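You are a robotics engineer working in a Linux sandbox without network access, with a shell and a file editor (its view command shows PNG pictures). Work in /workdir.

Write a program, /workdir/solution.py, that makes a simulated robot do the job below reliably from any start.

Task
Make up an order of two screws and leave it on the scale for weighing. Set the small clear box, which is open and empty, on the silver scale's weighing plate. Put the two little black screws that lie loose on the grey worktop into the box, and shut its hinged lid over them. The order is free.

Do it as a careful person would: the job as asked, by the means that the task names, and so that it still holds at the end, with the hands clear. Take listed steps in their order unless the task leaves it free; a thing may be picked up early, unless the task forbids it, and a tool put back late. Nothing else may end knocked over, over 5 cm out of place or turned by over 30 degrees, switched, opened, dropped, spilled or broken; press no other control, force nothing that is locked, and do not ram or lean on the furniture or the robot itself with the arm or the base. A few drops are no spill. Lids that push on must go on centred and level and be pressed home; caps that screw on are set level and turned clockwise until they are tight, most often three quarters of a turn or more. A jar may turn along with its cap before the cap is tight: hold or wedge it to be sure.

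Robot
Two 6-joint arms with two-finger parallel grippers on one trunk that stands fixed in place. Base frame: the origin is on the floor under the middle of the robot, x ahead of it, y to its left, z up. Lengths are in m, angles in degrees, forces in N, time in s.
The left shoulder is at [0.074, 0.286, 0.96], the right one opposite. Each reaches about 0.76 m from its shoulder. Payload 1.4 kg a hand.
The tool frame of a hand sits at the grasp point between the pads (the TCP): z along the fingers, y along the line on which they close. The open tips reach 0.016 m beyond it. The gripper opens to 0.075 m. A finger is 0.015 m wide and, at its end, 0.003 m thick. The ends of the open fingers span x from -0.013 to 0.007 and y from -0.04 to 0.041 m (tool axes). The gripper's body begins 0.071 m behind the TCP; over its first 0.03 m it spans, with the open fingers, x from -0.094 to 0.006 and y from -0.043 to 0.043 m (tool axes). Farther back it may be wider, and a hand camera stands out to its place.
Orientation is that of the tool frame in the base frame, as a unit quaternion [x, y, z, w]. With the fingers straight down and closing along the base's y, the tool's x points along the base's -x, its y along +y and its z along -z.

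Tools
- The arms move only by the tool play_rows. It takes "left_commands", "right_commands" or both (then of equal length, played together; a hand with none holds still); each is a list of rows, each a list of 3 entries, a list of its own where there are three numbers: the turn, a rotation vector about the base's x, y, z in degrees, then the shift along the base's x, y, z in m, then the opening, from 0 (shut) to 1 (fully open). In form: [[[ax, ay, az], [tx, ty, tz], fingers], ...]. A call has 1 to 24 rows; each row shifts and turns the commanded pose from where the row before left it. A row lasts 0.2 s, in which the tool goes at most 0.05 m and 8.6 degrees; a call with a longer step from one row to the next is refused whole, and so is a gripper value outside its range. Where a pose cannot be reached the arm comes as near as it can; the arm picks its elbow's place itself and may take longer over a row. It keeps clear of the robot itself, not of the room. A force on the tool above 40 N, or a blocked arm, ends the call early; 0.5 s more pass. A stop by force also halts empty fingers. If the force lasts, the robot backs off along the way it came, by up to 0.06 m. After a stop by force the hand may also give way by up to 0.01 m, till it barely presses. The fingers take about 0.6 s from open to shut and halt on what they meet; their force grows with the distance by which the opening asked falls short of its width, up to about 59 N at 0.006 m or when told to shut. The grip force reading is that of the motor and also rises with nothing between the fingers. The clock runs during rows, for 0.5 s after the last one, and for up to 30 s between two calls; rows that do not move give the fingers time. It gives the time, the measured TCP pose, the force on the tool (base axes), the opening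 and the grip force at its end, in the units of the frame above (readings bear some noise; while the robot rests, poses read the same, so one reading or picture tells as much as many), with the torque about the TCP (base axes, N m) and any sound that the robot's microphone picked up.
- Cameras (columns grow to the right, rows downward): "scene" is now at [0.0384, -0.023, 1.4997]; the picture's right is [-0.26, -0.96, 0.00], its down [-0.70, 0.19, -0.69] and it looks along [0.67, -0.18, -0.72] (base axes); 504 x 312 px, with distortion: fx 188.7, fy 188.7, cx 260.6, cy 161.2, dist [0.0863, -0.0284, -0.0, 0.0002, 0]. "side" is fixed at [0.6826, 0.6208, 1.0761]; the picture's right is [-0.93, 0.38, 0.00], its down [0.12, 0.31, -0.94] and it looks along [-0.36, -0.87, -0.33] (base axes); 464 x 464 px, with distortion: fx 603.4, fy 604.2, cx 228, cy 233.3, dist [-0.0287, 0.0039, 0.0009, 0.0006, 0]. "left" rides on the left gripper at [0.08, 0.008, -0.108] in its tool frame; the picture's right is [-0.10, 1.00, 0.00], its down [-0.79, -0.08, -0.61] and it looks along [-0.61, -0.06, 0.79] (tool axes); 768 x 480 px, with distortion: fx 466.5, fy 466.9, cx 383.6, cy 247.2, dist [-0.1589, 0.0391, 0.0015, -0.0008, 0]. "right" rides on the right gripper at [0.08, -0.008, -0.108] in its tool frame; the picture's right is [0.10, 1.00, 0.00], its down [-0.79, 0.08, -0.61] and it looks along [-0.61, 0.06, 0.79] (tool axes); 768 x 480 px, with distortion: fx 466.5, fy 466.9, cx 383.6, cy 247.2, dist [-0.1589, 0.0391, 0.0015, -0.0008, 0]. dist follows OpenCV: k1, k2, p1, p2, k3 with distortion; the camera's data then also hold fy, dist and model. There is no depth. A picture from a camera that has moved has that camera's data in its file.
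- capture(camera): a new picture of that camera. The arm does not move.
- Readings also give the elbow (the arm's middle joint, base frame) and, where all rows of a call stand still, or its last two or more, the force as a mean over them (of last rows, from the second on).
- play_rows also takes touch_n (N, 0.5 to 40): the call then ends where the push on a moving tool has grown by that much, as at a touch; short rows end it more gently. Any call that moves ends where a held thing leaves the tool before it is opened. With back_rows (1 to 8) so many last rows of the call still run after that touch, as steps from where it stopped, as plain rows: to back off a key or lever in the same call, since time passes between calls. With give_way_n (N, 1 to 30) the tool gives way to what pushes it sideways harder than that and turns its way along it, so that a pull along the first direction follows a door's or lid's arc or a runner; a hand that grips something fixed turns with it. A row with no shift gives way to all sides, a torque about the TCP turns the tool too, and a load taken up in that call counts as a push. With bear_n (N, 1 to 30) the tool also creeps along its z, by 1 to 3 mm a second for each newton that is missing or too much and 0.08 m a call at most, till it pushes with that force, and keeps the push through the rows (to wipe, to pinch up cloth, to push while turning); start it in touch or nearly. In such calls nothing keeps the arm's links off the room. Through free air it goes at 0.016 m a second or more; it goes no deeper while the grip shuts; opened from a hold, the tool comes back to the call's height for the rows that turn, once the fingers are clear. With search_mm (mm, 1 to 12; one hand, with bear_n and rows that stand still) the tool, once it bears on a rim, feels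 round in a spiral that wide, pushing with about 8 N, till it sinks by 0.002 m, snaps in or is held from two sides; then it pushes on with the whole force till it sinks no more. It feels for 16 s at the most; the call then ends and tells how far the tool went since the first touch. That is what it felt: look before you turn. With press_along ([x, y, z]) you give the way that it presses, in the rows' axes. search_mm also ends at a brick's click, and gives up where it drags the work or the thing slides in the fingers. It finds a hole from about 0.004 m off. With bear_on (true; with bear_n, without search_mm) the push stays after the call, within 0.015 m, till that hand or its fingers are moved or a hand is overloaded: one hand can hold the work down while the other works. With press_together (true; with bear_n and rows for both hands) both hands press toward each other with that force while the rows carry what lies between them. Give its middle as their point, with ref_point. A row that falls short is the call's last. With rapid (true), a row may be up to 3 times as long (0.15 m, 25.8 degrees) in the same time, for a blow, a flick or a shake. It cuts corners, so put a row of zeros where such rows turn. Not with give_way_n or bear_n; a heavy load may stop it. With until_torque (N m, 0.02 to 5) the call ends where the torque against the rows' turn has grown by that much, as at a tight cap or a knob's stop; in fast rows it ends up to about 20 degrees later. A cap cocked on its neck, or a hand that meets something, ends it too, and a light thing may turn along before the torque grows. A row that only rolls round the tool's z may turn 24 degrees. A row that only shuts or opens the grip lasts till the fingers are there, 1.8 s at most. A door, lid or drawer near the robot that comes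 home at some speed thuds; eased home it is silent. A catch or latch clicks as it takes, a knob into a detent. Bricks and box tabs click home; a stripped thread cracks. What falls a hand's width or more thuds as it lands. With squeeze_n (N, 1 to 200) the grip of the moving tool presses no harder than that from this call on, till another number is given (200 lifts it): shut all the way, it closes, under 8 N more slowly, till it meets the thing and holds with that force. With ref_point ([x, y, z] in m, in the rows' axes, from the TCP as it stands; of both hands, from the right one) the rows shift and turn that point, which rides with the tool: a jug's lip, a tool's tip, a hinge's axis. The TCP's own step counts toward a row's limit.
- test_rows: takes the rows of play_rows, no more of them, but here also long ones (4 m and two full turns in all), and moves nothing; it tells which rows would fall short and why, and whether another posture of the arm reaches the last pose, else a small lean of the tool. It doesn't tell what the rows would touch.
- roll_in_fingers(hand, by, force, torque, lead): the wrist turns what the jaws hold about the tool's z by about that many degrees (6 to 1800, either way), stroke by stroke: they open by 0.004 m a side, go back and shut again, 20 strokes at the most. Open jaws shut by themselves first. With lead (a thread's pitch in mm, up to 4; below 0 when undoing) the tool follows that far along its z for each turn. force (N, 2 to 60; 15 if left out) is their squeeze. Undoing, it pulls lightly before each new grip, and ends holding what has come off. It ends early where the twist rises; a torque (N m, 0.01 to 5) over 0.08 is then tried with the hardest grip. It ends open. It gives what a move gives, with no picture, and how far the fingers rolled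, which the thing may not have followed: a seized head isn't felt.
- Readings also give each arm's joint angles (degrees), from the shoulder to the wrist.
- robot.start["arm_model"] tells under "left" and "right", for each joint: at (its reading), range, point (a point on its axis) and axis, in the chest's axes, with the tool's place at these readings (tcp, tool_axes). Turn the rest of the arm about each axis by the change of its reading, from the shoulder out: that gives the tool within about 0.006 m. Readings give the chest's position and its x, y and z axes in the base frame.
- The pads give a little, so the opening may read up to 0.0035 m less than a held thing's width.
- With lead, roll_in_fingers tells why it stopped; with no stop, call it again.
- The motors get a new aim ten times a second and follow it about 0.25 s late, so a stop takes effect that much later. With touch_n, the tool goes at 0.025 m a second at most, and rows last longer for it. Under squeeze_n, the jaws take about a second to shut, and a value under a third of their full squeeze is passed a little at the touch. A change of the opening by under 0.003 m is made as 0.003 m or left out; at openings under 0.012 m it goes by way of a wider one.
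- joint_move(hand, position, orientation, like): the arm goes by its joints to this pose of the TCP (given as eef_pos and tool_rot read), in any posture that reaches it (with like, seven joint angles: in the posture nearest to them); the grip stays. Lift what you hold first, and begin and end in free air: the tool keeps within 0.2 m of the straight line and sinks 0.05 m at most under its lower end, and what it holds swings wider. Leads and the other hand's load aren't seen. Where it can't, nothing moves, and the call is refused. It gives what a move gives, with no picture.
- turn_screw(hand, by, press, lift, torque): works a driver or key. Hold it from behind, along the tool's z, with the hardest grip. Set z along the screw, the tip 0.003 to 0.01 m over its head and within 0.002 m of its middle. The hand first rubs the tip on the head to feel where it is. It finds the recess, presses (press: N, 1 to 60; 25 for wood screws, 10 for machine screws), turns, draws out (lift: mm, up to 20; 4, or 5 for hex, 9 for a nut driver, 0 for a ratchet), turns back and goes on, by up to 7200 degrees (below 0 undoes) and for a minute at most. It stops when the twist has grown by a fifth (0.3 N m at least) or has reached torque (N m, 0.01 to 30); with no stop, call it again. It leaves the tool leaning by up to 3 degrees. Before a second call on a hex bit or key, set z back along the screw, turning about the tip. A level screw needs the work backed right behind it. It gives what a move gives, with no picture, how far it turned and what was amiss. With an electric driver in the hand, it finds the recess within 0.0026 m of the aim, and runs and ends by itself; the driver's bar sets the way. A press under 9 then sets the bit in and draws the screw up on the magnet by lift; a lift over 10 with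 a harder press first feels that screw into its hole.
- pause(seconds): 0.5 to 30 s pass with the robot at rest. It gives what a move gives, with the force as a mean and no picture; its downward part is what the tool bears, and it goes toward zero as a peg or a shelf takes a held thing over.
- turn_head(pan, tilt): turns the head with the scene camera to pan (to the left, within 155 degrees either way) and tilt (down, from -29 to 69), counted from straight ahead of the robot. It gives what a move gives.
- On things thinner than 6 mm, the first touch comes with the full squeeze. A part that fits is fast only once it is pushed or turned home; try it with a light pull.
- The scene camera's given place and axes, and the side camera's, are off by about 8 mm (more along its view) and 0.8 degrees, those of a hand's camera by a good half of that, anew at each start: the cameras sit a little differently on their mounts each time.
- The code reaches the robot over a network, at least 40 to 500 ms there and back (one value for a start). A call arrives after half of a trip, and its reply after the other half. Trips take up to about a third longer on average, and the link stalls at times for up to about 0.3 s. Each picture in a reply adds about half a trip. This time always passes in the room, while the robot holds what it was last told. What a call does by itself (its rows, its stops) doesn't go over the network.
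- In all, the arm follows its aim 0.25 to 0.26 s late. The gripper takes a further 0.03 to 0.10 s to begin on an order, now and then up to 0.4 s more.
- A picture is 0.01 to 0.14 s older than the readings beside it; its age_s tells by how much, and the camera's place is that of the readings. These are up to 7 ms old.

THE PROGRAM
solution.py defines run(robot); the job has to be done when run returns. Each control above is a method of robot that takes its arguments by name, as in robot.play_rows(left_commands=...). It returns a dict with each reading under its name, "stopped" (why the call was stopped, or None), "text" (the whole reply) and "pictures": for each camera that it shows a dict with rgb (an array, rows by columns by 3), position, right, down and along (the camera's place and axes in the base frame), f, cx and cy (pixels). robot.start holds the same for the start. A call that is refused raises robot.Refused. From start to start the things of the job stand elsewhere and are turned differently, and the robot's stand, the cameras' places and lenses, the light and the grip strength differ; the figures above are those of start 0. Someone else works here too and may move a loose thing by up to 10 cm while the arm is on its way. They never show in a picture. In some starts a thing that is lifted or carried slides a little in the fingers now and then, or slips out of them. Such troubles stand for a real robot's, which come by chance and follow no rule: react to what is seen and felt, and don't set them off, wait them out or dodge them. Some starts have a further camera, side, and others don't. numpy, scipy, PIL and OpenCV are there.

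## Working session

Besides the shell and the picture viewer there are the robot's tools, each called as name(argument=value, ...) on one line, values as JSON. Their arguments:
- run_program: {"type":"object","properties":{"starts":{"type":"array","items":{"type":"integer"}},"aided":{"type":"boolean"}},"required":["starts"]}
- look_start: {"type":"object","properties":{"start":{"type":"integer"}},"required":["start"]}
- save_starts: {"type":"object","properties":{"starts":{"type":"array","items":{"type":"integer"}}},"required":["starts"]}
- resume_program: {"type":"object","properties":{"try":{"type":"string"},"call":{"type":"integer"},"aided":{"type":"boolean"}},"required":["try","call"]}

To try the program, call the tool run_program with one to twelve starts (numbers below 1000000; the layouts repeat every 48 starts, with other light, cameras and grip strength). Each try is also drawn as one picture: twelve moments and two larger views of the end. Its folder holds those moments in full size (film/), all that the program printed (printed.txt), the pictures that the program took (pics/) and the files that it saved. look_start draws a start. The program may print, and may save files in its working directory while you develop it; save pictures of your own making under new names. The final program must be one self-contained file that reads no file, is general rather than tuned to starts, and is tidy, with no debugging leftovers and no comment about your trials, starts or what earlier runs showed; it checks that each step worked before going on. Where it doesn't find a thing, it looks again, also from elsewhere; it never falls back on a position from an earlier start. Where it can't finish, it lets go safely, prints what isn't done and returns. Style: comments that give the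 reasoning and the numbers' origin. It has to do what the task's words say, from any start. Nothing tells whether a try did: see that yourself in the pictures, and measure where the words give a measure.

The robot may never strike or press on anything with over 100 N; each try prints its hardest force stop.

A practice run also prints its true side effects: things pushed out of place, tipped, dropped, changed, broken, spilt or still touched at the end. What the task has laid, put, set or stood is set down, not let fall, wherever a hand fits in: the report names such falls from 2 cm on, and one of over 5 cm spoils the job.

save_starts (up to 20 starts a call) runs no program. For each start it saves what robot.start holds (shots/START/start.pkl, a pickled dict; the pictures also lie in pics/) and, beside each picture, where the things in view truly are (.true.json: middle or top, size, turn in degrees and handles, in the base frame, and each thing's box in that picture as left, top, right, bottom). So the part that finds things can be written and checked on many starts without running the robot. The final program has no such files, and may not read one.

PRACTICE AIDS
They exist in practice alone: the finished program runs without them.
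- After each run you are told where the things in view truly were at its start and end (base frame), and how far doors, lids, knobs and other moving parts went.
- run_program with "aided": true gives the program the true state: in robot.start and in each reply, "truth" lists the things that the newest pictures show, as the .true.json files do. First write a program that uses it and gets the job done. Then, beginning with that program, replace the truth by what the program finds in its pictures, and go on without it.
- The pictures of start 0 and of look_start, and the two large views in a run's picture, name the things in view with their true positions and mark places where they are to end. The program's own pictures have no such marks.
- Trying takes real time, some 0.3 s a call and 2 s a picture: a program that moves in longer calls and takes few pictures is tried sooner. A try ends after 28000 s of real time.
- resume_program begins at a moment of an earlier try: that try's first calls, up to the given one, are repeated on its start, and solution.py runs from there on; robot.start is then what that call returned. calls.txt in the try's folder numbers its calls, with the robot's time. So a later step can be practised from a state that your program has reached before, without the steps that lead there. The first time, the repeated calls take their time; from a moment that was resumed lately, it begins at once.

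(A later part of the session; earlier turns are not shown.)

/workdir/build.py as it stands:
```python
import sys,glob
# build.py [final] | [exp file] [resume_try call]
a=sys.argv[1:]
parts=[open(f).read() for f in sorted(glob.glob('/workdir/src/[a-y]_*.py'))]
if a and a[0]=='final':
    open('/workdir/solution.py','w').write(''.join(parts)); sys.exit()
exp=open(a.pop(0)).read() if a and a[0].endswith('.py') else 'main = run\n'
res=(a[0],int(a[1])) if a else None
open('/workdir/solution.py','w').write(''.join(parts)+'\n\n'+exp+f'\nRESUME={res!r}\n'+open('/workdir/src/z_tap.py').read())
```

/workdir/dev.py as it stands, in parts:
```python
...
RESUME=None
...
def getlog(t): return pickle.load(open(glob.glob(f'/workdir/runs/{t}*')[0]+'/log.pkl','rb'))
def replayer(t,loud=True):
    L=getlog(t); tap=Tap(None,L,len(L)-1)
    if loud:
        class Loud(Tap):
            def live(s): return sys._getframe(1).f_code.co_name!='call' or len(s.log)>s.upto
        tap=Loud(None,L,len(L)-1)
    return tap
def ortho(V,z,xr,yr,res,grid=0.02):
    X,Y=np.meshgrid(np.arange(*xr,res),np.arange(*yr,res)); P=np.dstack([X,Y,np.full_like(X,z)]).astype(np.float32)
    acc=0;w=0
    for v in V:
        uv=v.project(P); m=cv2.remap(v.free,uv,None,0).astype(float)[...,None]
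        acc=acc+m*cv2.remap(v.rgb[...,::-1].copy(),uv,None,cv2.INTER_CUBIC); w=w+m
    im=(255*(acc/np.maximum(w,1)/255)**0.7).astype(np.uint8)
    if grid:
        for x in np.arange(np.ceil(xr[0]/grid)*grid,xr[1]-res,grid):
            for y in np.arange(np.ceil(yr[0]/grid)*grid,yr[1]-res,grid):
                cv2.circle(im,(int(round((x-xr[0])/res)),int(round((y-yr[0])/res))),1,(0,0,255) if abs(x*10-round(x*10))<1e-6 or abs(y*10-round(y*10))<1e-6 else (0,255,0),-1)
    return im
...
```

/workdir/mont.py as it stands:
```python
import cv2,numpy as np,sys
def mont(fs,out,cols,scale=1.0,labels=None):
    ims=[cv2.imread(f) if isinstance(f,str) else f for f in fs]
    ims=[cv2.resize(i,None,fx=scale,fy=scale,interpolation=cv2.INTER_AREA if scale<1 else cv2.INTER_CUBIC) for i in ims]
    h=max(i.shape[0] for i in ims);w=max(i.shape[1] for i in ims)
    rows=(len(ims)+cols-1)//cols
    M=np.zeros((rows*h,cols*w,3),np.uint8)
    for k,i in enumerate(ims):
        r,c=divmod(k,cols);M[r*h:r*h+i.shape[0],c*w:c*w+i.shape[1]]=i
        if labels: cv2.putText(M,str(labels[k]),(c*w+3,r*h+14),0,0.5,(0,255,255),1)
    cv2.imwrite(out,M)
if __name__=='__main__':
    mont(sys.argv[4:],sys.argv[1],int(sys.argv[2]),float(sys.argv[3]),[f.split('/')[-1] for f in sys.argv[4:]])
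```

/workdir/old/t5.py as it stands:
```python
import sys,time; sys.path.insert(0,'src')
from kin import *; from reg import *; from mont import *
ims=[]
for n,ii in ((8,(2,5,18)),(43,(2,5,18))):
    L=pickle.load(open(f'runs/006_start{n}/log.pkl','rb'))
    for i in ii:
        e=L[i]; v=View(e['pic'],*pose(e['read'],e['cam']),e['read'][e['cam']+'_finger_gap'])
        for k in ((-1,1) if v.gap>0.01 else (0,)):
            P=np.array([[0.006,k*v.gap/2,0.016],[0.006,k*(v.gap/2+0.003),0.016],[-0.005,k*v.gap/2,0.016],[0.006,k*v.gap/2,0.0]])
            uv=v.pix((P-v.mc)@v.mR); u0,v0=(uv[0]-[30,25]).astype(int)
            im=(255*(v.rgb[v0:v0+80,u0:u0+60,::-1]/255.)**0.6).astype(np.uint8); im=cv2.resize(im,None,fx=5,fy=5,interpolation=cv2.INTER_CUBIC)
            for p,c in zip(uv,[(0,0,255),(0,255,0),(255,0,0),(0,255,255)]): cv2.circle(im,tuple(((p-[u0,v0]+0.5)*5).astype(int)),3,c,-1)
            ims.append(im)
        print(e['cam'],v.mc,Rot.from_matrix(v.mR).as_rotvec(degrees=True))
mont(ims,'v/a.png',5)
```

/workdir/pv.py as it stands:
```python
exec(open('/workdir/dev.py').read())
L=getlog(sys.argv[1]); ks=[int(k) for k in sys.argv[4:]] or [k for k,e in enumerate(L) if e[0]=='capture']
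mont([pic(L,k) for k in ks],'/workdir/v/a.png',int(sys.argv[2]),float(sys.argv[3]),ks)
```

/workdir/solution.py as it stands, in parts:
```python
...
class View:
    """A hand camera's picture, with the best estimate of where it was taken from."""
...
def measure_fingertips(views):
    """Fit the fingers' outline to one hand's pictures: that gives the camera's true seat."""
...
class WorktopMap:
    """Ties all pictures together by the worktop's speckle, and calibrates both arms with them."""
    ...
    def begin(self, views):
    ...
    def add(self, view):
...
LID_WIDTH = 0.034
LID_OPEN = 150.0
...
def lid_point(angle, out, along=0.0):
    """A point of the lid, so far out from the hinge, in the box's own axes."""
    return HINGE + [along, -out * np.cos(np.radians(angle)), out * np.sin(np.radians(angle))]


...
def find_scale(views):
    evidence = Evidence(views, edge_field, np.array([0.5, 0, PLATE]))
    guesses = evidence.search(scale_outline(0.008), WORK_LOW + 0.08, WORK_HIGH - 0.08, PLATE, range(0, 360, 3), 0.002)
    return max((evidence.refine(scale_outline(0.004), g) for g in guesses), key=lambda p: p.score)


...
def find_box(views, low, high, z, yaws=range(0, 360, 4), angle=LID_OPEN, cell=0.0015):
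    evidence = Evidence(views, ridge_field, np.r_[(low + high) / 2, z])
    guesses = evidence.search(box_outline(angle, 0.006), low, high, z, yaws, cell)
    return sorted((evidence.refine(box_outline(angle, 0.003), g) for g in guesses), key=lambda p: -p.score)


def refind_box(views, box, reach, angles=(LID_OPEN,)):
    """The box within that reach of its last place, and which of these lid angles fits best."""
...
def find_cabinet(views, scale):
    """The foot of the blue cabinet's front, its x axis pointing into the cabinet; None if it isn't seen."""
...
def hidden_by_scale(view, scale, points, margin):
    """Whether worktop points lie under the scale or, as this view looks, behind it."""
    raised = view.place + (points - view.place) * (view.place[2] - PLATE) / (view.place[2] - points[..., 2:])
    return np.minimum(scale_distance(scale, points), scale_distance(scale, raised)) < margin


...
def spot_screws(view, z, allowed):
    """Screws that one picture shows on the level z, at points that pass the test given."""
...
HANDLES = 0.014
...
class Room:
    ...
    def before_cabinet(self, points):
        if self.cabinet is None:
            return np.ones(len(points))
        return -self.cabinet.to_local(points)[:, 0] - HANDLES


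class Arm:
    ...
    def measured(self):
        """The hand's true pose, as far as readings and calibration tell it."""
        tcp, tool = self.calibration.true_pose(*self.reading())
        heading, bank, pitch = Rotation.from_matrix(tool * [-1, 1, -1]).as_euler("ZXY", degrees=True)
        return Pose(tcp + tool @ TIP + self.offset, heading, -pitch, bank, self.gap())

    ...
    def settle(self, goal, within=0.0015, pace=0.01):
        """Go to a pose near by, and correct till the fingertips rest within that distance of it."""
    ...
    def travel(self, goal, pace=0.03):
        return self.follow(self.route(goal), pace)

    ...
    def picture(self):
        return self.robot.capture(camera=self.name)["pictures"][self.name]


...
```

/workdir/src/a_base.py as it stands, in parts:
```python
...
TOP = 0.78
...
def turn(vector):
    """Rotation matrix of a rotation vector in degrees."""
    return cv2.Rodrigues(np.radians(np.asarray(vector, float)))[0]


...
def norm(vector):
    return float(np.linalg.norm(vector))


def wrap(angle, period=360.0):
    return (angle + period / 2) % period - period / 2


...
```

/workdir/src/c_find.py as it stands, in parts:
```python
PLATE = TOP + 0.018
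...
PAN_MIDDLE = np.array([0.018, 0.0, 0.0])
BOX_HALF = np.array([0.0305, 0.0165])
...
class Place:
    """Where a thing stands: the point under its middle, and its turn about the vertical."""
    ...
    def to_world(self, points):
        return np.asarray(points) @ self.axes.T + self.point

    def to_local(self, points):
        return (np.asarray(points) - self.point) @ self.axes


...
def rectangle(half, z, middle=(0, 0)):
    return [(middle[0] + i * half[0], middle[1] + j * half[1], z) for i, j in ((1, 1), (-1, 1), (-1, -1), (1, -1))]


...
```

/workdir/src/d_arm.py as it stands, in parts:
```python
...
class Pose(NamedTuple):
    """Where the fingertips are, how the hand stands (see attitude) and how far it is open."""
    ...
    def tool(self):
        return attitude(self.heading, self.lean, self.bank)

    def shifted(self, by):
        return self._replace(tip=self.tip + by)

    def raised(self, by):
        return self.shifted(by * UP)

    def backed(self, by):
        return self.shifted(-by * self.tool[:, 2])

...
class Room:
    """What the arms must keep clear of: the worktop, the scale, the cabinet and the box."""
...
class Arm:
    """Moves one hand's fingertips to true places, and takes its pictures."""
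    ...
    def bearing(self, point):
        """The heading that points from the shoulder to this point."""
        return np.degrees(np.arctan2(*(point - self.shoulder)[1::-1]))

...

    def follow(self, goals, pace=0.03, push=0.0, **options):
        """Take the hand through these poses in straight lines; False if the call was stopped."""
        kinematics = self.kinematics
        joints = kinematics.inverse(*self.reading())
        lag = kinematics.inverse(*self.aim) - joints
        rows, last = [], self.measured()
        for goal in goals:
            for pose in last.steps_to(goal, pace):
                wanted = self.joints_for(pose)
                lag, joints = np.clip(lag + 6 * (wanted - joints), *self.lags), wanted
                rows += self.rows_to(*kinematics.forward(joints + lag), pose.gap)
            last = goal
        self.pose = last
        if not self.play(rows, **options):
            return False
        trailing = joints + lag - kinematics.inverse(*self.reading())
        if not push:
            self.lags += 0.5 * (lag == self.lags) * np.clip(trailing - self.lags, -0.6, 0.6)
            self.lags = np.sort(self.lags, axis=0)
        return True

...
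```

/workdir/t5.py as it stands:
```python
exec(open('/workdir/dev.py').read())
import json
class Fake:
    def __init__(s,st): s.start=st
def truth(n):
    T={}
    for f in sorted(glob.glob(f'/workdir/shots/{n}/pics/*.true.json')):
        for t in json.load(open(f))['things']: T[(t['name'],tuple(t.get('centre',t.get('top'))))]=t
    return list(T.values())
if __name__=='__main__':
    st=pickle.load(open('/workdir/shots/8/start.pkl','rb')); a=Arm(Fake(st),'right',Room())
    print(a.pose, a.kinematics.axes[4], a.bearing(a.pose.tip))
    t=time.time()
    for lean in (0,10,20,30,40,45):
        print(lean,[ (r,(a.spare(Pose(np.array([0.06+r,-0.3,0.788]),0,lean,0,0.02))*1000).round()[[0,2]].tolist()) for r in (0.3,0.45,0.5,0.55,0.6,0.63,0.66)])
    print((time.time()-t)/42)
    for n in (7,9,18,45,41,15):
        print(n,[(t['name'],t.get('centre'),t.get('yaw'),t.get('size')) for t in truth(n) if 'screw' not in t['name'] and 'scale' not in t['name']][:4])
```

```bash
cd /workdir && python3 - <<'E'
p='/workdir/src/d_arm.py'; s=open(p).read()
s=s.replace('''    def follow(self, goals''','''    def strain(self, *poses):
        """A cost: nothing with 10 mm and 10 degrees to spare, and steeply more once there is too little."""
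        spare = np.min([self.spare(pose) for pose in poses], axis=0) / 0.01
        return float(np.sum(3 * np.clip(1 - spare, 0, None) ** 2 + 30 * np.clip(-spare, 0, None)))

    def follow(self, goals''')
open(p,'w').write(s)
E
cat > src/e_plan.py <<'E'


LEANS = {20: 0, 28: 0.1, 12: 0.1, 34: 0.4, 40: 0.9, 45: 1.6}
PAN_HALF = np.array([0.070, 0.070])
PINCH_HEIGHT = 0.006
FOLD_BANK = 32
TOO_COSTLY = 25


class Plan(NamedTuple):
    cost: float
    arm: Arm = None
    pose: Pose = None
    goal: object = None


def cheapest(plans, strain):
    """The plan whose own cost and strain add up least; strains are only worked out while they can matter."""
    best = Plan(TOO_COSTLY)
    for plan in sorted(plans, key=lambda p: p.cost):
        if plan.cost >= best.cost:
            break
        cost = plan.cost + strain(plan)
        if cost < best.cost:
            best = plan._replace(cost=cost)
    return best


def facing(arm, point, direction):
    """Of the two headings along a line, the one that points away from the shoulder."""
    return arm.bearing(point) + wrap(direction - arm.bearing(point), 180)


def ahead(heading):
    return turn([0, 0, heading])[:, 0]


def working_strain(plan, *more):
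    """The strain of working at a pose, and of the pose 35 mm back from which the hand looks at it."""
    return plan.arm.strain(plan.pose.raised(0.01), plan.pose.backed(0.035), *more)


def carried(pose, box, stand):
    """The hand's pose when the box that it holds has gone to its new stand."""
    return pose._replace(tip=stand.to_world(box.to_local(pose.tip)), heading=pose.heading + wrap(stand.yaw - box.yaw))


def plan_carry(arms, box, stand):
    """Pinch the front wall or an end wall; the lean must suit both places, as the box is to stay level."""
    plans = []
    for arm, wall, (lean, cost) in product(arms, (-1, 0, 1), LEANS.items()):
        point = box.to_world([wall * BOX_HALF[0], 0 if wall else -BOX_HALF[1], PINCH_HEIGHT])
        heading = facing(arm, point, box.yaw + 90 * wall)
        for back in (0.003,) if wall else (0.003, 0.016):
            pose = Pose(point - back * ahead(heading), heading, lean, gap=0.02)
            sideways = max(abs(wrap(p.heading - arm.bearing(p.tip))) for p in (pose, carried(pose, box, stand)))
            plans.append(Plan(cost + 0.5 * abs(wall) + 40 * back + (sideways / 70) ** 2, arm, pose))
    return cheapest(plans, lambda plan: working_strain(plan) + working_strain(plan._replace(pose=carried(plan.pose, box, stand))))


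def plan_reach(arms, point, gap, heading=None):
    """Bring the fingertips to a point on the plate, as upright as the arm's length allows."""
    plans = [Plan(cost, arm, Pose(point, arm.bearing(point) if heading is None else facing(arm, point, heading), lean, gap=gap))
             for arm, (lean, cost) in product(arms, LEANS.items())]
    return cheapest(plans, working_strain)


def fold_pose(start, box, bank, gap):
    """The hand rolled about the tip of the finger at the box's front wall, lifting the one at the lid's edge."""
    side = np.sign(start.tool[:, 1] @ box.axes[:, 1])
    pose = start._replace(bank=side * bank, gap=gap)
    return pose.shifted(side * (pose.tool[:, 1] * gap / 2 - box.axes[:, 1] * 0.0325))


def plan_fold(arms, box):
    """Take the box's front wall and the open lid's edge, 65 mm apart, between the fingers."""
    middle = box.to_world([0, 0.0155, 0])
    plans = []
    for arm, (lean, cost) in product(arms, LEANS.items()):
        heading = facing(arm, middle, box.yaw)
        pose = Pose(middle - 0.002 * ahead(heading), heading, lean)
        plans.append(Plan(cost + (wrap(heading - arm.bearing(middle)) / 50) ** 2, arm, pose))
    return cheapest(plans, lambda plan: working_strain(
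        plan, *(fold_pose(plan.pose, box, FOLD_BANK, 0.045).raised(by) for by in (0.01, 0.03))))


def on_pan(scale, box, margin):
    corners = scale.to_local(box.to_world(rectangle(BOX_HALF, 0))) - PAN_MIDDLE
    return bool((np.abs(corners[:, :2]) < PAN_HALF - margin).all())


def plan_stand(arms, scale, box):
    """Where on the pan the box should stand: near the middle, and so that all later steps can be reached."""
    stands = []
    for x, y, yaw in product((0, -0.014, -0.028), (-0.028, -0.014, 0, 0.014, 0.028), range(0, 360, 15)):
        stand = Place(*scale.to_world(PAN_MIDDLE + [x, y, 0]), yaw)
        if on_pan(scale, stand, 0.008):
            stands.append(Plan((np.hypot(x, y) / 0.022) ** 2 + abs(wrap(yaw - box.yaw)) / 200, goal=stand))

    def strain(plan):
        later = plan_fold(arms, plan.goal).cost + sum(plan_reach([arm], plan.goal.point, 0.013).cost for arm in arms) / 2
        return later + (plan_carry(arms, box, plan.goal).cost if later < TOO_COSTLY else 0)
    return cheapest(stands, strain)


def screw_grip(screw, heading, lean, bank, endwise):
    """The pose in which the pads' lowest part meets the screw."""
    slope = np.tan(np.radians(lean))
    back = (min(0.0022 / slope, 0.011) - 0.0022 * slope) / 2
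    point = screw.to_world([0 if endwise else -0.0015, 0, (0.008 if endwise else 0.005) * abs(np.sin(np.radians(bank)))])
    return Pose(point - back * ahead(heading), heading, lean, bank, 0.026 if endwise else 0.02)


def plan_screw(arms, screw):
    """Take a screw across its axis if the arm can; else a little askew or banked, or end to end."""
    plans = []
    for arm, (lean, cost), askew, bank, endwise in product(arms, LEANS.items(), (0, -10, 10, -20, 20),
                                                           (0, -10, 10, -20, 20), (False, True)):
        heading = facing(arm, screw.point, screw.yaw + askew + 90 * endwise)
        cost += (askew / (9 if endwise else 13)) ** 2 + (bank / 13) ** 2 + 4 * endwise + norm(screw.point - arm.shoulder) * 3
        plans.append(Plan(cost, arm, screw_grip(screw, heading, lean, bank, endwise), (askew, endwise)))
    return cheapest(plans, working_strain)
E
cat > t6.py <<'E'
exec(open('/workdir/t5.py').read().split("if __name__")[0])
def layout(n):
    T=truth(n); g=lambda k:[t for t in T if t['name']==k]
    sc=g('kitchen scale')[0]; scale=Place(*sc['centre'][:2],PLATE,sc['yaw']+90)
    b=g('clear screw box')[0]; box=Place(*b['centre'][:2],TOP,b['yaw'])
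    scr=[Place(*t['centre'][:2],TOP,t['yaw']) for t in g('motor screw') if t['centre'][2]<0.79]
    inw=scale.axes[:,0]; d=max(scale.point@inw+0.115,box.point@inw+0.045)
    if abs(scale.yaw)<1: d=min(x for x in (0.645,0.695,0.745) if x>=d)
    return scale,box,scr,Place(*(inw*d)[:2],TOP,scale.yaw)
if __name__=='__main__':
  for n in (map(int,sys.argv[1:]) if sys.argv[1:] else range(48)):
    st=pickle.load(open(f'/workdir/shots/{n}/start.pkl','rb')); room=Room(); arms=[Arm(Fake(st),h,room) for h in('right','left')]
    room.scale,box,scr,room.cabinet=layout(n); t=time.time()
    S=plan_stand(arms,room.scale,box); dt=time.time()-t
    if S.goal is None: print(n,'NO STAND'); continue
    C=plan_carry(arms,box,S.goal); F=plan_fold(arms,S.goal); D=[plan_reach([a],S.goal.point,0.013) for a in arms]
    f=lambda P:f"{P.arm.name[0]} h{P.pose.heading:.0f} l{P.pose.lean} c{P.cost:.1f}" if P.arm else 'NONE'
    out=f"{n} {dt:.0f}s off{((room.scale.to_local(S.goal.point)-PAN_MIDDLE)[:2]*1000).round().astype(int)} y{S.goal.yaw:.0f} carry {f(C)} fold {f(F)} drop {[p.pose and p.pose.lean for p in D]}"
    for s in scr:
        P=plan_screw(arms,s); out+=f" | {f(P)}"+(f" b{P.pose.bank} {P.goal}" if P.arm and (P.pose.bank or any(P.goal)) else '')
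    print(out,flush=True)
E
(python3 t6.py $(seq 0 23) > v/p1.txt &  python3 t6.py $(seq 24 47) > v/p2.txt; wait); cat v/p1.txt v/p2.txt
```

```text
0 1s off[0 0] y15 carry r h20 l20 c0.2 fold r h15 l28 c0.4 drop [20, 20] | r h-60 l20 c1.0 | l h-37 l20 c1.3
1 23s off[-14   0] y-150 carry r h20 l40 c1.0 fold r h30 l40 c1.1 drop [40, 20] | r h91 l20 c1.5 | l h-28 l20 c1.6
2 4s off[0 0] y45 carry r h24 l34 c0.6 fold r h45 l28 c0.3 drop [28, 20] | r h39 l20 c1.3 | l h39 l20 c1.1
3 31s off[0 0] y150 carry r h-12 l45 c3.3 fold l h-30 l20 c0.2 drop [40, 20] | r h63 l20 c1.4 | l h77 l20 c1.6
4 16s off[0 0] y45 carry l h-70 l40 c1.8 fold r h45 l28 c0.3 drop [28, 20] | r h93 l20 c1.3 | l h-51 l20 c1.0
5 12s off[0 0] y150 carry r h40 l34 c1.2 fold l h-30 l20 c0.2 drop [34, 20] | r h-42 l20 c1.5 | l h42 l20 c1.5
6 10s off[-14   0] y-150 carry r h23 l34 c0.5 fold r h30 l34 c0.6 drop [34, 20] | r h31 l20 c1.5 | l h-40 l20 c1.1
7 10s off[0 0] y150 carry r h-1 l34 c1.1 fold l h-30 l28 c0.3 drop [34, 28] | r h-76 l20 c1.3 | l h76 l34 c5.1 b-20 (0, False)
8 8s off[-14   0] y30 carry r h-5 l28 c0.4 fold r h30 l34 c0.6 drop [28, 28] | r h-27 l20 c1.4 | l h-107 l20 c1.4
9 11s off[-14   0] y-150 carry r h5 l34 c0.5 fold r h30 l34 c0.6 drop [34, 28] | r h-43 l20 c1.7 | l h-93 l20 c1.4
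10 22s off[0 0] y135 carry r h24 l45 c2.5 fold l h-45 l20 c0.3 drop [34, 20] | r h37 l20 c1.5 | l h10 l20 c1.2
11 8s off[-14   0] y-45 carry r h15 l28 c0.8 fold l h-45 l28 c0.4 drop [28, 20] | r h-69 l20 c2.0 b0 (10, False)
12 8s off[0 0] y-150 carry r h1 l40 c1.1 fold r h30 l20 c0.2 drop [20, 28] | r h97 l20 c0.9 | l h-28 l20 c1.2
13 11s off[0 0] y150 carry r h1 l28 c1.0 fold l h-30 l28 c0.3 drop [34, 28] | r h33 l20 c1.2 | l h67 l20 c1.1
14 7s off[0 0] y-165 carry r h-25 l28 c0.7 fold r h15 l34 c0.7 drop [28, 28] | r h69 l20 c1.4 | l h-36 l20 c1.6
15 25s off[-14 -14] y135 carry r h-20 l40 c1.9 fold l h-45 l28 c0.4 drop [40, 20] | r h77 l20 c1.4 | l h-41 l20 c1.5
16 1s off[0 0] y-15 carry l h-7 l20 c0.3 fold l h-15 l20 c0.2 drop [34, 20] | r h-30 l20 c1.3 | l h-27 l20 c1.4
17 20s off[0 0] y-150 carry r h-12 l40 c1.2 fold r h30 l40 c1.1 drop [40, 28] | r h101 l20 c1.2 | l h-75 l20 c1.4
18 24s off[-14 -14] y135 carry r h-49 l45 c4.4 fold l h-45 l34 c0.7 drop [45, 28] | l h51 l20 c1.4 | l h-70 l28 c2.7 b10 (0, False)
19 16s off[-14   0] y15 carry r h75 l34 c1.4 fold r h15 l34 c0.6 drop [34, 40] | r h-10 l20 c1.3 | l h45 l28 c1.8
20 9s off[0 0] y-150 carry r h12 l34 c0.6 fold r h30 l34 c0.6 drop [34, 28] | r h40 l20 c1.4 | l h-64 l28 c1.8
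21 20s off[0 0] y150 carry r h20 l40 c1.6 fold l h-30 l28 c0.3 drop [40, 28] | r h-70 l20 c1.5 | l h-18 l20 c1.4
22 2s off[0 0] y-30 carry l h-94 l20 c0.7 fold l h-30 l20 c0.2 drop [28, 20] | r h58 l20 c1.5 | l h-29 l20 c1.2
23 8s off[-14   0] y-135 carry r h-20 l28 c0.6 fold r h45 l28 c0.4 drop [28, 20] | r h35 l20 c1.3 | l h-111 l20 c1.1
24 10s off[0 0] y-30 carry l h-47 l40 c1.0 fold l h-30 l28 c0.3 drop [34, 28] | r h34 l20 c1.1 | l h36 l20 c1.3
25 1s off[0 0] y-165 carry r h-12 l28 c0.3 fold r h15 l20 c0.2 drop [20, 28] | r h8 l20 c1.0 | l h-59 l20 c1.5
26 11s off[-14   0] y-45 carry r h17 l28 c0.8 fold l h-45 l34 c0.6 drop [28, 34] | r h-55 l20 c1.2 | l h41 l20 c1.5
27 9s off[0 0] y-150 carry r h48 l34 c0.8 fold r h30 l34 c0.6 drop [34, 34] | r h50 l20 c1.5 | l h-56 l20 c1.2
28 9s off[0 0] y-150 carry r h45 l34 c1.0 fold r h30 l28 c0.4 drop [28, 20] | r h102 l20 c2.2 b-10 (0, False) | l h-18 l20 c1.3
29 17s off[-14   0] y30 carry r h5 l34 c0.6 fold r h30 l34 c0.8 drop [34, 28] | r h-19 l20 c1.3 | l h-47 l20 c1.3
30 1s off[0 0] y-135 carry r h39 l28 c0.2 fold r h45 l28 c0.3 drop [28, 20] | r h49 l20 c1.3 | l h-47 l20 c1.5
31 21s off[0 0] y165 carry l h-2 l45 c2.0 fold l h-15 l28 c0.4 drop [40, 28] | r h81 l20 c4.5 b-20 (0, False) | l h79 l20 c2.3 b-10 (0, False)
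32 5s off[0 0] y30 carry r h-0 l34 c0.6 fold r h30 l28 c0.3 drop [28, 20] | r h-9 l20 c1.2 | l h-31 l20 c1.1
33 2s off[0 0] y-150 carry r h64 l28 c0.5 fold r h30 l28 c0.3 drop [28, 20] | r h-2 l20 c1.3 | l h8 l28 c1.7
34 9s off[-14   0] y30 carry r h35 l34 c0.6 fold r h30 l34 c0.6 drop [34, 28] | r h15 l20 c1.2 | l h-86 l28 c3.3 b10 (10, False)
35 1s off[0 0] y-165 carry r h-13 l20 c0.2 fold r h15 l28 c0.3 drop [20, 28] | r h94 l12 c2.5 b-10 (0, False) | l h56 l20 c1.5
36 19s off[-14 -14] y15 carry r h-5 l34 c0.6 fold r h15 l34 c1.1 drop [34, 34] | r h76 l20 c1.5
37 15s off[-14 -14] y30 carry r h53 l34 c0.8 fold r h30 l34 c0.8 drop [34, 28] | r h40 l20 c1.7
38 1s off[0 0] y-165 carry r h-11 l20 c0.2 fold r h15 l20 c0.2 drop [20, 28] | r h2 l20 c1.2 | l h-43 l20 c1.4
39 8s off[0 0] y150 carry r h-14 l28 c0.9 fold l h-30 l34 c0.6 drop [28, 34] | r h-50 l20 c1.3 | l h-112 l20 c1.5
40 5s off[0 0] y-30 carry r h50 l20 c0.8 fold l h-30 l28 c0.5 drop [28, 28] | r h81 l20 c1.2 | l h-27 l34 c2.0
41 21s off[-14   0] y-150 carry r h18 l40 c1.0 fold r h30 l40 c1.1 drop [40, 28] | r h75 l20 c1.2 | l h-10 l45 c3.4
42 28s off[0 0] y15 carry r h32 l45 c10.1 fold r h15 l28 c0.4 drop [28, 20] | r h0 l20 c1.4 | l h-91 l20 c1.1
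43 4s off[0 0] y-30 carry r h-11 l20 c0.8 fold l h-30 l28 c0.3 drop [28, 20] | r h-60 l28 c1.6 | l h53 l28 c1.7
44 1s off[0 0] y150 carry l h-40 l28 c0.2 fold l h-30 l28 c0.3 drop [28, 28] | r h-12 l20 c1.0 | l h46 l20 c1.4
45 20s off[-28   0] y135 carry r h-58 l45 c3.9 fold l h-45 l45 c1.9 drop [34, 45] | r h6 l20 c1.2 | l h45 l40 c6.2 b-20 (-10, False)
46 19s off[-14   0] y30 carry l h-54 l28 c1.0 fold r h30 l40 c1.1 drop [40, 20] | r h46 l20 c1.4 | l h34 l20 c1.3
47 2s off[0 0] y-135 carry r h6 l28 c0.3 fold r h45 l28 c0.3 drop [28, 20] | r h85 l20 c1.1 | l h-40 l12 c1.7
```

```bash
cd /workdir && sed -i 's/(0.003, 0.016)/(0.003, 0.018)/' src/e_plan.py && cat > src/f_job.py <<'E'


# Left hand's fingertips, heading, lean and gap; the right hand's are mirrored.
SURVEY = [((0.33, 0.20, 0.96), 0, -5, 0.075), ((0.42, 0.22, 0.92), 0, 15, 0.03), ((0.40, 0.12, 0.93), -15, 0, 0.01)]
SURE_BOX = 0.35
SURE_SCREW = 0.82


class Job:
    def __init__(self, robot):
        self.robot, self.room = robot, Room()
        self.arms = [Arm(robot, name, self.room) for name in ("right", "left")]
        self.map = WorktopMap([arm.calibration for arm in self.arms])
        self.screws = []

    def survey(self):
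        views = []
        self.park(self.arms[1])
        for arm in self.arms:
            shots = []
            for tip, heading, lean, gap in SURVEY:
                arm.follow([Pose(np.array(tip) * [1, arm.side, 1], heading * arm.side, lean, gap=gap)], 0.045)
                shots.append((arm.picture(), arm.calibration, arm.gap()))
            quality = measure_fingertips([View(*shot) for shot in shots])
            note('tips', round(quality, 2))
            views += [View(*shot) for shot in shots]
            self.park(arm)
        self.map.begin(views)
        self.room.scale = find_scale(views)
        self.room.cabinet = find_cabinet(views, self.room.scale)
        self.room.box = find_box(views[:3], np.array([0.38, -0.28]), np.array([0.68, 0.05]), TOP)[0]
        for view in views:
            self.note_screws(view)
        note([v.matches for v in views], 'scale', self.room.scale, 'cab', self.room.cabinet, 'box', self.room.box, 'scr', *self.screws)

    def park(self, arm):
        if norm(arm.pose.tip - arm.parking.tip) > 0.01:
            arm.travel(arm.parking._replace(gap=arm.pose.gap), 0.04)

    def bring(self, arm, pose, pace=0.035):
        """Take one hand to a pose, with the other out of its way."""
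        for other in self.arms:
            if other is not arm:
                self.park(other)
        return arm.travel(pose, pace)

    def look(self, arm):
        view = View(arm.picture(), arm.calibration, arm.gap())
        self.map.add(view)
        arm.offset = np.zeros(3)
        if view.matches >= 40:
            arm.offset = view.place + view.axes @ arm.calibration.tip_seen - arm.measured().tip
        note('look', view.matches, arm.offset * 1000, truth=True)
        return view

    def note_screws(self, view):
        room = self.room

        def allowed(points):
            return (points[:, 0] > 0.28) & (np.abs(points[:, 1]) < 0.38) & (room.before_cabinet(points) > -HANDLES) & ~hidden_by_scale(view, room.scale, points, 0.002)
        for screw in spot_screws(view, TOP, allowed):
            same = [s for s in self.screws if norm(s.point - screw.point) < 0.01]
            self.screws = [s for s in self.screws if s not in same] + [max(same + [screw], key=lambda s: s.score)]
        self.screws = sorted((s for s in self.screws if s.score > 0.7), key=lambda s: -s.score)

    def set_box_on_plate(self):
        room = self.room
        stand = plan_stand(self.arms, room.scale, room.box).goal
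        plan = plan_carry(self.arms, room.box, stand)
        arm = plan.arm
        note('stand', stand, 'carry', plan)
        self.bring(arm, plan.pose.backed(0.035))
        room.box = box = refind_box([self.look(arm)], room.box, 0.012)[0]
        grip = plan_carry([arm], box, stand).pose
        note('box', box)
        arm.settle(grip.backed(0.015), 0.002)
        note(arm, 'over', grip)
        arm.settle(grip, 0.002)
        note(arm, 'down', grip)
        arm.grip(0.0)
        note(arm, 'shut', grip)
        grip = grip._replace(tip=np.r_[grip.tip[:2], arm.measured().tip[2]], gap=0.0)
        corners = np.r_[rectangle(BOX_HALF, 0), [lid_point(LID_OPEN, LID_WIDTH, s * BOX_HALF[0]) for s in (-1, 1)]]
        room.box, arm.load = None, (box.to_world(corners) - grip.tip) @ grip.tool
        down = carried(grip, box, stand)
        arm.follow([grip.raised(0.03)], 0.015)
        note(arm, 'up', grip)
        arm.travel(down.raised(0.015), 0.025)
        note(arm, 'over pan', down)
        arm.follow([down.raised(-0.004)], 0.006, push=True)
        note(arm, 'down', down)
        arm.grip(0.014)
        arm.load = np.zeros((0, 3))
        arm.follow([down._replace(gap=0.014).raised(0.004), down._replace(gap=0.014).backed(0.04)], 0.015)
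        room.box = refind_box([self.look(arm)], stand, 0.02)[0]
        note('placed', room.box)

    def put_screw_in(self, screw, along):
        room = self.room
        plan = plan_screw(self.arms, screw)
        arm = plan.arm
        note('screw', screw, plan)
        self.bring(arm, plan.pose.backed(0.035))
        seen = spot_screws(self.look(arm), TOP, lambda points: np.linalg.norm(points - screw.point, axis=1) < 0.02)
        note(*seen)
        screw = max(seen, key=lambda s: s.score)
        grip = plan_screw([arm], screw).pose
        arm.settle(grip.raised(0.009))
        note(arm, 'over', grip)
        arm.follow([grip.raised(-0.002)], 0.004, push=True)
        note(arm, 'down', grip)
        self.look(arm)
        arm.grip(0.0)
        note(arm, 'shut', grip)
        grip = grip._replace(gap=0.0)
        arm.follow([grip.raised(0.025)], 0.01)
        note(arm, 'up', grip)
        drop = plan_reach([arm], room.box.to_world([along, 0, 0.006]), 0.0).pose
        arm.travel(drop.backed(0.03), 0.025)
        note(arm, 'hover', drop)
        room.box = refind_box([self.look(arm)], room.box, 0.012)[0]
        note('box', room.box)
        drop = drop._replace(tip=room.box.to_world([along, 0, 0.006]) - 0.002 * ahead(drop.heading))
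        arm.settle(drop.raised(0.014))
        arm.follow([drop], 0.005)
        note(arm, 'in', drop)
        arm.grip(0.012)
        drop = drop._replace(gap=0.012)
        arm.follow([drop.raised(0.012)], 0.008)
        arm.follow([drop.backed(0.045)._replace(gap=0.05)], 0.015)
        room.box = refind_box([self.look(arm)], room.box, 0.012)[0]
        note('box', room.box)
E
cat > src/z_tap.py <<'E'


import pickle, time, os
np.set_printoptions(precision=1, suppress=True, linewidth=200)
TAP = None
class Tap:
    """dev only: records calls; replays the first calls of an earlier try"""
    def __init__(self, robot, replay=None, upto=0):
        global TAP
        TAP = self; self.loud = False
        self.robot, self.log, self.old, self.upto = robot, [], replay, upto
        self.start = replay[0][2] if replay else robot.start
        self.log.append(('start', {}, self.start))
        self.Refused = robot.Refused if robot is not None else KeyError
    def live(self): return len(self.log) > self.upto
    def __getattr__(self, name):
        def call(**kw):
            if not self.live():
                n, _, reply = self.old[len(self.log)]
                assert n == name, (len(self.log), n, name)
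            else:
                if self.robot is None: raise EOFError('log ends')
                reply = getattr(self.robot, name)(**kw)
            self.log.append((name, kw, reply))
            if self.live() or self.loud:
                extra = [l for l in reply.get('text', '').split('\n') if 'sound' in l.lower() or 'heard' in l.lower()]
                if reply.get('stopped') or extra: out(f"#{len(self.log)-1} !!", reply.get('stopped') or '', *extra)
            return reply
        return call
    def save(self): pickle.dump(self.log, open('log.pkl', 'wb'))
def out(*a):
    if TAP.robot is None: print(*a)
    else: print(*a, file=open('notes.txt', 'a'))
def truth_line(tr):
    out = []
    for t in tr or []:
        if t['name'] == 'clear screw box': out.append(f"box {t['centre']} y{t['yaw']:.0f} t{t['tilt']}")
        if t['name'] == 'screw box lid': out.append(f"lid {t['now']}")
        if t['name'] == 'motor screw' and t['yaw'] not in (-70, -115): out.append(f"scr {t['centre']} y{t['yaw']:.0f}")
    return ' | '.join(out)
def ps(p): return f'({p.point[0]:.4f},{p.point[1]:.4f},{p.yaw:.1f}; {p.score:.2f})'
def fmt(x):
    if isinstance(x, Place): return ps(x)
    if isinstance(x, Plan): return f"<{x.cost:.1f} {x.arm and x.arm.name} {fmt(x.pose)} {fmt(x.goal) if x.goal else ''}>"
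    if isinstance(x, Pose): return f"{(x.tip * 1000).round()} h{x.heading:.0f} l{x.lean:.0f} b{x.bank:.0f}"
    return str(x)
def note(*a, truth=False):
    if not (TAP.live() or TAP.loud): return
    if a and isinstance(a[0], Arm):
        arm, r = a[0], a[0].reply; h = arm.name
        a = (a[1], (arm.measured().tip - (a[2].tip if len(a) > 2 else 0)) * 1000, 'F', r[h + '_contact_force'], 'gap', r[h + '_finger_gap'], r[h + '_finger_force'], *a[3:])
    out(f"#{len(TAP.log)-1}", *map(fmt, a), truth_line(TAP.log[-1][2].get('truth')) if truth else '')
def tell(robot, tag='', cam='side'):
    robot.capture(camera=cam); note(tag, truth=True)
def run(robot):
    tap = Tap(robot, pickle.load(open(f'/workdir/runs/{RESUME[0]}/log.pkl', 'rb')), RESUME[1]) if RESUME else Tap(robot)
    try: main(tap)
    finally: tap.save()
E
python3 - <<'E'
p='/workdir/dev.py'; s=open(p).read()
a=s.index('def replayer'); b=s.index('def ortho')
s=s[:a]+'''def replayer(t,loud=True):
    L=getlog(t); tap=Tap(None,L,len(L)-1); tap.loud=loud
    return tap
'''+s[b:]
open(p,'w').write(s)
E
cat > exp/s2.py <<'E'
def part2(robot):
    j = Job(robot); j.survey(); j.set_box_on_plate()
    for s, along in zip(sorted(j.screws[:2], key=lambda s: s.point[1]), (0.011, -0.011)): j.put_screw_in(s, along)
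    return j
main = part2
E
python3 build.py exp/s2.py && python3 -c "import ast;ast.parse(open('/workdir/solution.py').read())"
```

```text
(no output)
```

run_program(starts=[8], aided=true)

```text
start 8: the program ran to its end; ended at 106 s after 60 calls; force stops 0; side effects: screw box tipped; screw box is still touched; screw box does not stay where it was left; screw box lid does not stay where it was left; dish screw does not stay where it was left; picture: runs/015_start8/film.png
truly, at the start (base frame, m): clear screw box middle [0.55, -0.114, 0.785], turned -5.0 degrees; kitchen scale pan top [0.574, 0.01, 0.798], turned -90.0 degrees; motor screw middle [0.447, -0.112, 0.783], turned 153.0 degrees; screw box top [0.55, -0.114, 0.784], turned -5.0 degrees; motor screw middle [0.452, 0.131, 0.783], turned -107.0 degrees; screw box lid middle [0.553, -0.082, 0.8], turned to 150.0 degrees (shut 0.0, open 150.0); kitchen scale tare button middle [0.47, -0.045, 0.799], slid to -0.0 (shut 0.0, open 0.002); kitchen scale middle [0.556, 0.01, 0.789], turned -90.0 degrees; top drawer middle [0.561, 0.01, 0.668], slid to 0.0 (shut 0.0, open 0.365)
truly, at the end (base frame, m): clear screw box middle [0.267, -0.307, 0.96], turned -3.0 degrees; kitchen scale pan top [0.574, 0.01, 0.798], turned -90.0 degrees; motor screw middle [0.286, -0.304, 0.947], turned 176.0 degrees; screw box top [0.266, -0.307, 0.959], turned -3.0 degrees; motor screw middle [0.58, 0.008, 0.801], turned -31.0 degrees; screw box lid middle [0.277, -0.275, 0.971], turned to 150.0 degrees (shut 0.0, open 150.0); kitchen scale middle [0.556, 0.01, 0.789], turned -90.0 degrees; kitchen scale tare button middle [0.47, -0.045, 0.799], slid to -0.0 (shut 0.0, open 0.002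); top drawer middle [0.561, 0.01, 0.668], slid to 0.0 (shut 0.0, open 0.365); small servo middle [0.747, 0.056, 0.806], turned -80.0 degrees; small servo middle [0.747, -0.041, 0.806], turned -80.0 degrees; bottom second parts cabinet drawer middle [0.765, 0.058, 0.82], slid to 0.0 (shut 0.0, open 0.125); bottom third parts cabinet drawer middle [0.765, -0.039, 0.82], slid to 0.0 (shut 0.0, open 0.125); middle second parts cabinet drawer middle [0.765, 0.058, 0.917], slid to 0.0 (shut 0.0, open 0.125); middle third parts cabinet drawer middle [0.765, -0.039, 0.917], slid to 0.0 (shut 0.0, open 0.125); small servo middle [0.747, 0.153, 0.806], turned -80.0 degrees
truly, parts that move: screw box lid turns from 0 (shut) to 150 (open) degrees: 150 at the start, 150 to 150 on the way, 150 at the end; kitchen scale tare button slides from 0 (shut) to 2 (open) mm: -0 at the start, -0 to -0 on the way, -0 at the end; top drawer slides from 0 (shut) to 365 (open) mm: 0 at the start, 0 to 0 on the way, 0 at the end; sprung minus contact slides from 0 (shut) to 5 (open) mm: -0 at the start, -0 to -0 on the way, -0 at the end; test button slides from 0 (shut) to 3 (open) mm: -0 at the start, -0 to -0 on the way, -0 at the end; top right parts cabinet drawer slides from 0 (shut) to 125 (open) mm: 0 at the start, 0 to 0 on the way, 0 at the end; middle right parts cabinet drawer slides from 0 (shut) to 125 (open) mm: 0 at the start, 0 to 0 on the way, 0 at the end; bottom right parts cabinet drawer slides from 0 (shut) to 125 (open) mm: 0 at the start, 0 to 0 on the way, 0 at the end
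```

```bash
cd /workdir && cat $(ls -d runs/* | tail -1)/notes.txt | cut -c1-200
```

```text
#7 tips 0.93 
#14 tips 0.88 
#15 [776, 420, 1041, 880, 499, 1162] scale (0.5561,0.0212,1.4; 0.61) cab (0.6952,0.0304,2.5; 101.50) box (0.5526,-0.1045,-3.4; 0.54) scr (0.4491,0.1395,-105.0; 0.97) (0.4491,-0.1039,150.0; 0.96) 
#15 stand (0.5741,0.0216,30.0; 0.00) carry <1.5 right [ 549. -121.  786.] h-3 l34 b0 > 
#17 look 235 [-0.7 -0.7  0.2] box [0.55, -0.114, 0.785] y-5 t0 | scr [0.447, -0.112, 0.783] y153 | scr [0.452, 0.131, 0.783] y-107 | lid 150.0
#17 box (0.5522,-0.1044,-3.2; 0.53) 
#18 over [-7.5  0.8 14. ] F [-6.1, -3.0, 1.4] gap 0.0202 0.1 
#19 down [-0.9  0.7 -0.1] F [-5.7, -1.3, 0.3] gap 0.0202 0.1 
#20 shut [0.1 1.  0.2] F [-4.8, -1.9, 0.3] gap 0.0016 58.8 
#21 up [ 0.3 -1.6 27.7] F [-1.7, 0.3, -2.1] gap 0.0016 58.7 
#22 over pan [-1.5  0.4 15.9] F [-4.2, -3.5, 0.8] gap 0.0016 59.2 
#23 down [ 3.2 -0.3  1. ] F [7.8, 4.5, 4.6] gap 0.0016 59.4 
#26 look 84 [-0.2 -0.8 -0.3] box [0.58, 0.014, 0.803] y29 t0 | scr [0.447, -0.112, 0.783] y153 | scr [0.452, 0.131, 0.783] y-107 | lid 150.0
#26 placed (0.5797,0.0245,30.3; 0.59) 
#26 screw (0.4491,-0.1039,150.0; 0.96) <1.4 right [ 448. -103.  780.] h-30 l20 b0 (0, False)> 
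#28 look 156 [-1.7  1.2 -0.3] box [0.58, 0.014, 0.803] y29 t0 | scr [0.447, -0.112, 0.783] y153 | scr [0.452, 0.131, 0.783] y-107 | lid 150.0
#28 (0.4487,-0.1042,155.0; 0.93) 
#32 over [ 1.3 -0.   9.5] F [-0.7, 0.6, -0.8] gap 0.0195 0.0 
#33 down [0.3 0.6 1.2] F [-0.6, -0.9, 3.7] gap 0.0197 0.1 
#34 look 131 [-1.  -0.   0.6] box [0.58, 0.014, 0.803] y29 t0 | scr [0.447, -0.112, 0.783] y153 | scr [0.452, 0.131, 0.783] y-107 | lid 150.0
#35 shut [ 1.  -0.9  2.2] F [-0.2, -0.2, 3.4] gap 0.0038 59.6 
#36 up [ 1.1  0.5 25.4] F [0.9, 0.3, -1.0] gap 0.0038 59.5 
#37 hover [-17.7  -7.7  24.3] F [3.1, 1.6, 1.4] gap 0.0038 58.7 
#38 look 125 [-0.8  0.4  0.3] box [0.58, 0.014, 0.803] y29 t0 | scr [0.571, 0.013, 0.829] y-151 | scr [0.452, 0.131, 0.783] y-107 | lid 150.0
#38 box (0.5805,0.0247,30.6; 0.49) 
#40 in [0.4 0.1 2.3] F [3.8, 2.5, 2.8] gap 0.0038 58.8 
#44 look 137 [-1.5  0.2 -0.4] box [0.558, 0.0, 0.834] y29 t1 | scr [0.565, 0.006, 0.835] y-152 | scr [0.452, 0.131, 0.783] y-107 | lid 150.0
#44 box (0.5883,0.0270,30.3; 0.03) 
#44 screw (0.4491,0.1395,-105.0; 0.97) <1.3 left [450. 143. 780.] h-105 l20 b0 (0, False)> 
#47 look 170 [0.7 3.  0.5] box [0.267, -0.307, 0.96] y-3 t39 | scr [0.286, -0.305, 0.947] y176 | scr [0.452, 0.131, 0.783] y-107 | lid 150.0
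#47 (0.4493,0.1395,-105.0; 0.91) 
#48 over [-0.2  0.6  8.3] F [-0.5, 0.0, 1.6] gap 0.0203 0.0 
#49 down [ 0.5 -0.3  1.7] F [4.5, -1.3, 3.9] gap 0.0202 0.1 
#50 look 128 [-0.4  3.4  0.7] box [0.267, -0.307, 0.96] y-3 t39 | scr [0.286, -0.305, 0.947] y176 | scr [0.452, 0.131, 0.783] y-107 | lid 150.0
#51 shut [-0.2  0.7  1.6] F [1.9, -0.5, 4.1] gap 0.0038 58.7 
#52 up [ 0.   0.3 23.9] F [-0.6, 0.0, -2.8] gap 0.0038 59.1 
#53 hover [-12.9   6.5  26. ] F [-11.3, 7.5, -0.9] gap 0.0038 59.8 
#54 look 154 [-1.2  1.   0.7] box [0.267, -0.307, 0.96] y-3 t39 | scr [0.286, -0.304, 0.947] y176 | scr [0.57, 0.013, 0.832] y-31 | lid 150.0
#54 box (0.5883,0.0279,30.7; -0.05) 
#56 in [-1.5 -1.6 -4.3] F [5.2, -4.3, 8.3] gap 0.0038 58.9 
#60 look 127 [-1.6  0.7  0.2] box [0.267, -0.307, 0.96] y-3 t38 | scr [0.286, -0.304, 0.947] y176 | scr [0.58, 0.008, 0.801] y-31 | lid 150.0
#60 box (0.6000,0.0393,57.9; -0.00) 
```

```bash
cd /workdir && python3 pv.py 015 2 0.8 38 44 && python3 - <<'E'
exec(open('/workdir/dev.py').read())
L=getlog('015')
for k in range(39,46):
    n,kw,r=L[k]
    if n=='play_rows':
        c=kw['right_commands']; print(k,len(c),np.sum([x[1] for x in c],0)*1000,[round(x[2]*75,1) for x in c],r['time_s'],r['right_eef_pos'],r['right_finger_gap'],r['right_finger_force'],r['right_contact_force'])
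E
```

```text
39 3 [ 14.88   4.73 -10.69] [0.0, 0.0, 0.0] 74.2 [0.5881, 0.0128, 0.832] 0.0038 59.2 [-5.6, -3.3, 0.4]
40 3 [ -1.57   0.77 -17.01] [0.0, 0.0, 0.0] 75.5 [0.5893, 0.0135, 0.8202] 0.0038 58.8 [3.8, 2.5, 2.8]
41 1 [0. 0. 0.] [12.0] 76.9 [0.5891, 0.0138, 0.8174] 0.0118 0.1 [0.0, 0.5, 1.7]
42 2 [ 4.23  2.56 30.91] [12.0, 12.0] 78.0 [0.5865, 0.0121, 0.821] 0.0118 0.1 [0.1, 0.4, -3.6]
43 3 [-26.04 -15.38  20.75] [50.0, 50.0, 50.0] 79.4 [0.5649, -0.0021, 0.8528] 0.0227 0.1 [10.4, 7.2, -1.3]
45 22 [-287.   -302.77  115.29] [50.0, 50.0, 50.0, 50.0, 50.0, 50.0, 50.0, 50.0, 50.0, 50.0, 50.0, 50.0, 50.0, 50.0, 50.0, 50.0, 50.0, 50.0, 50.0, 50.0, 50.0, 50.0] 85.3 [0.2814, -0.3058, 0.9736] 0.0227 0.1 [4.2, 0.7, 0.9]
```

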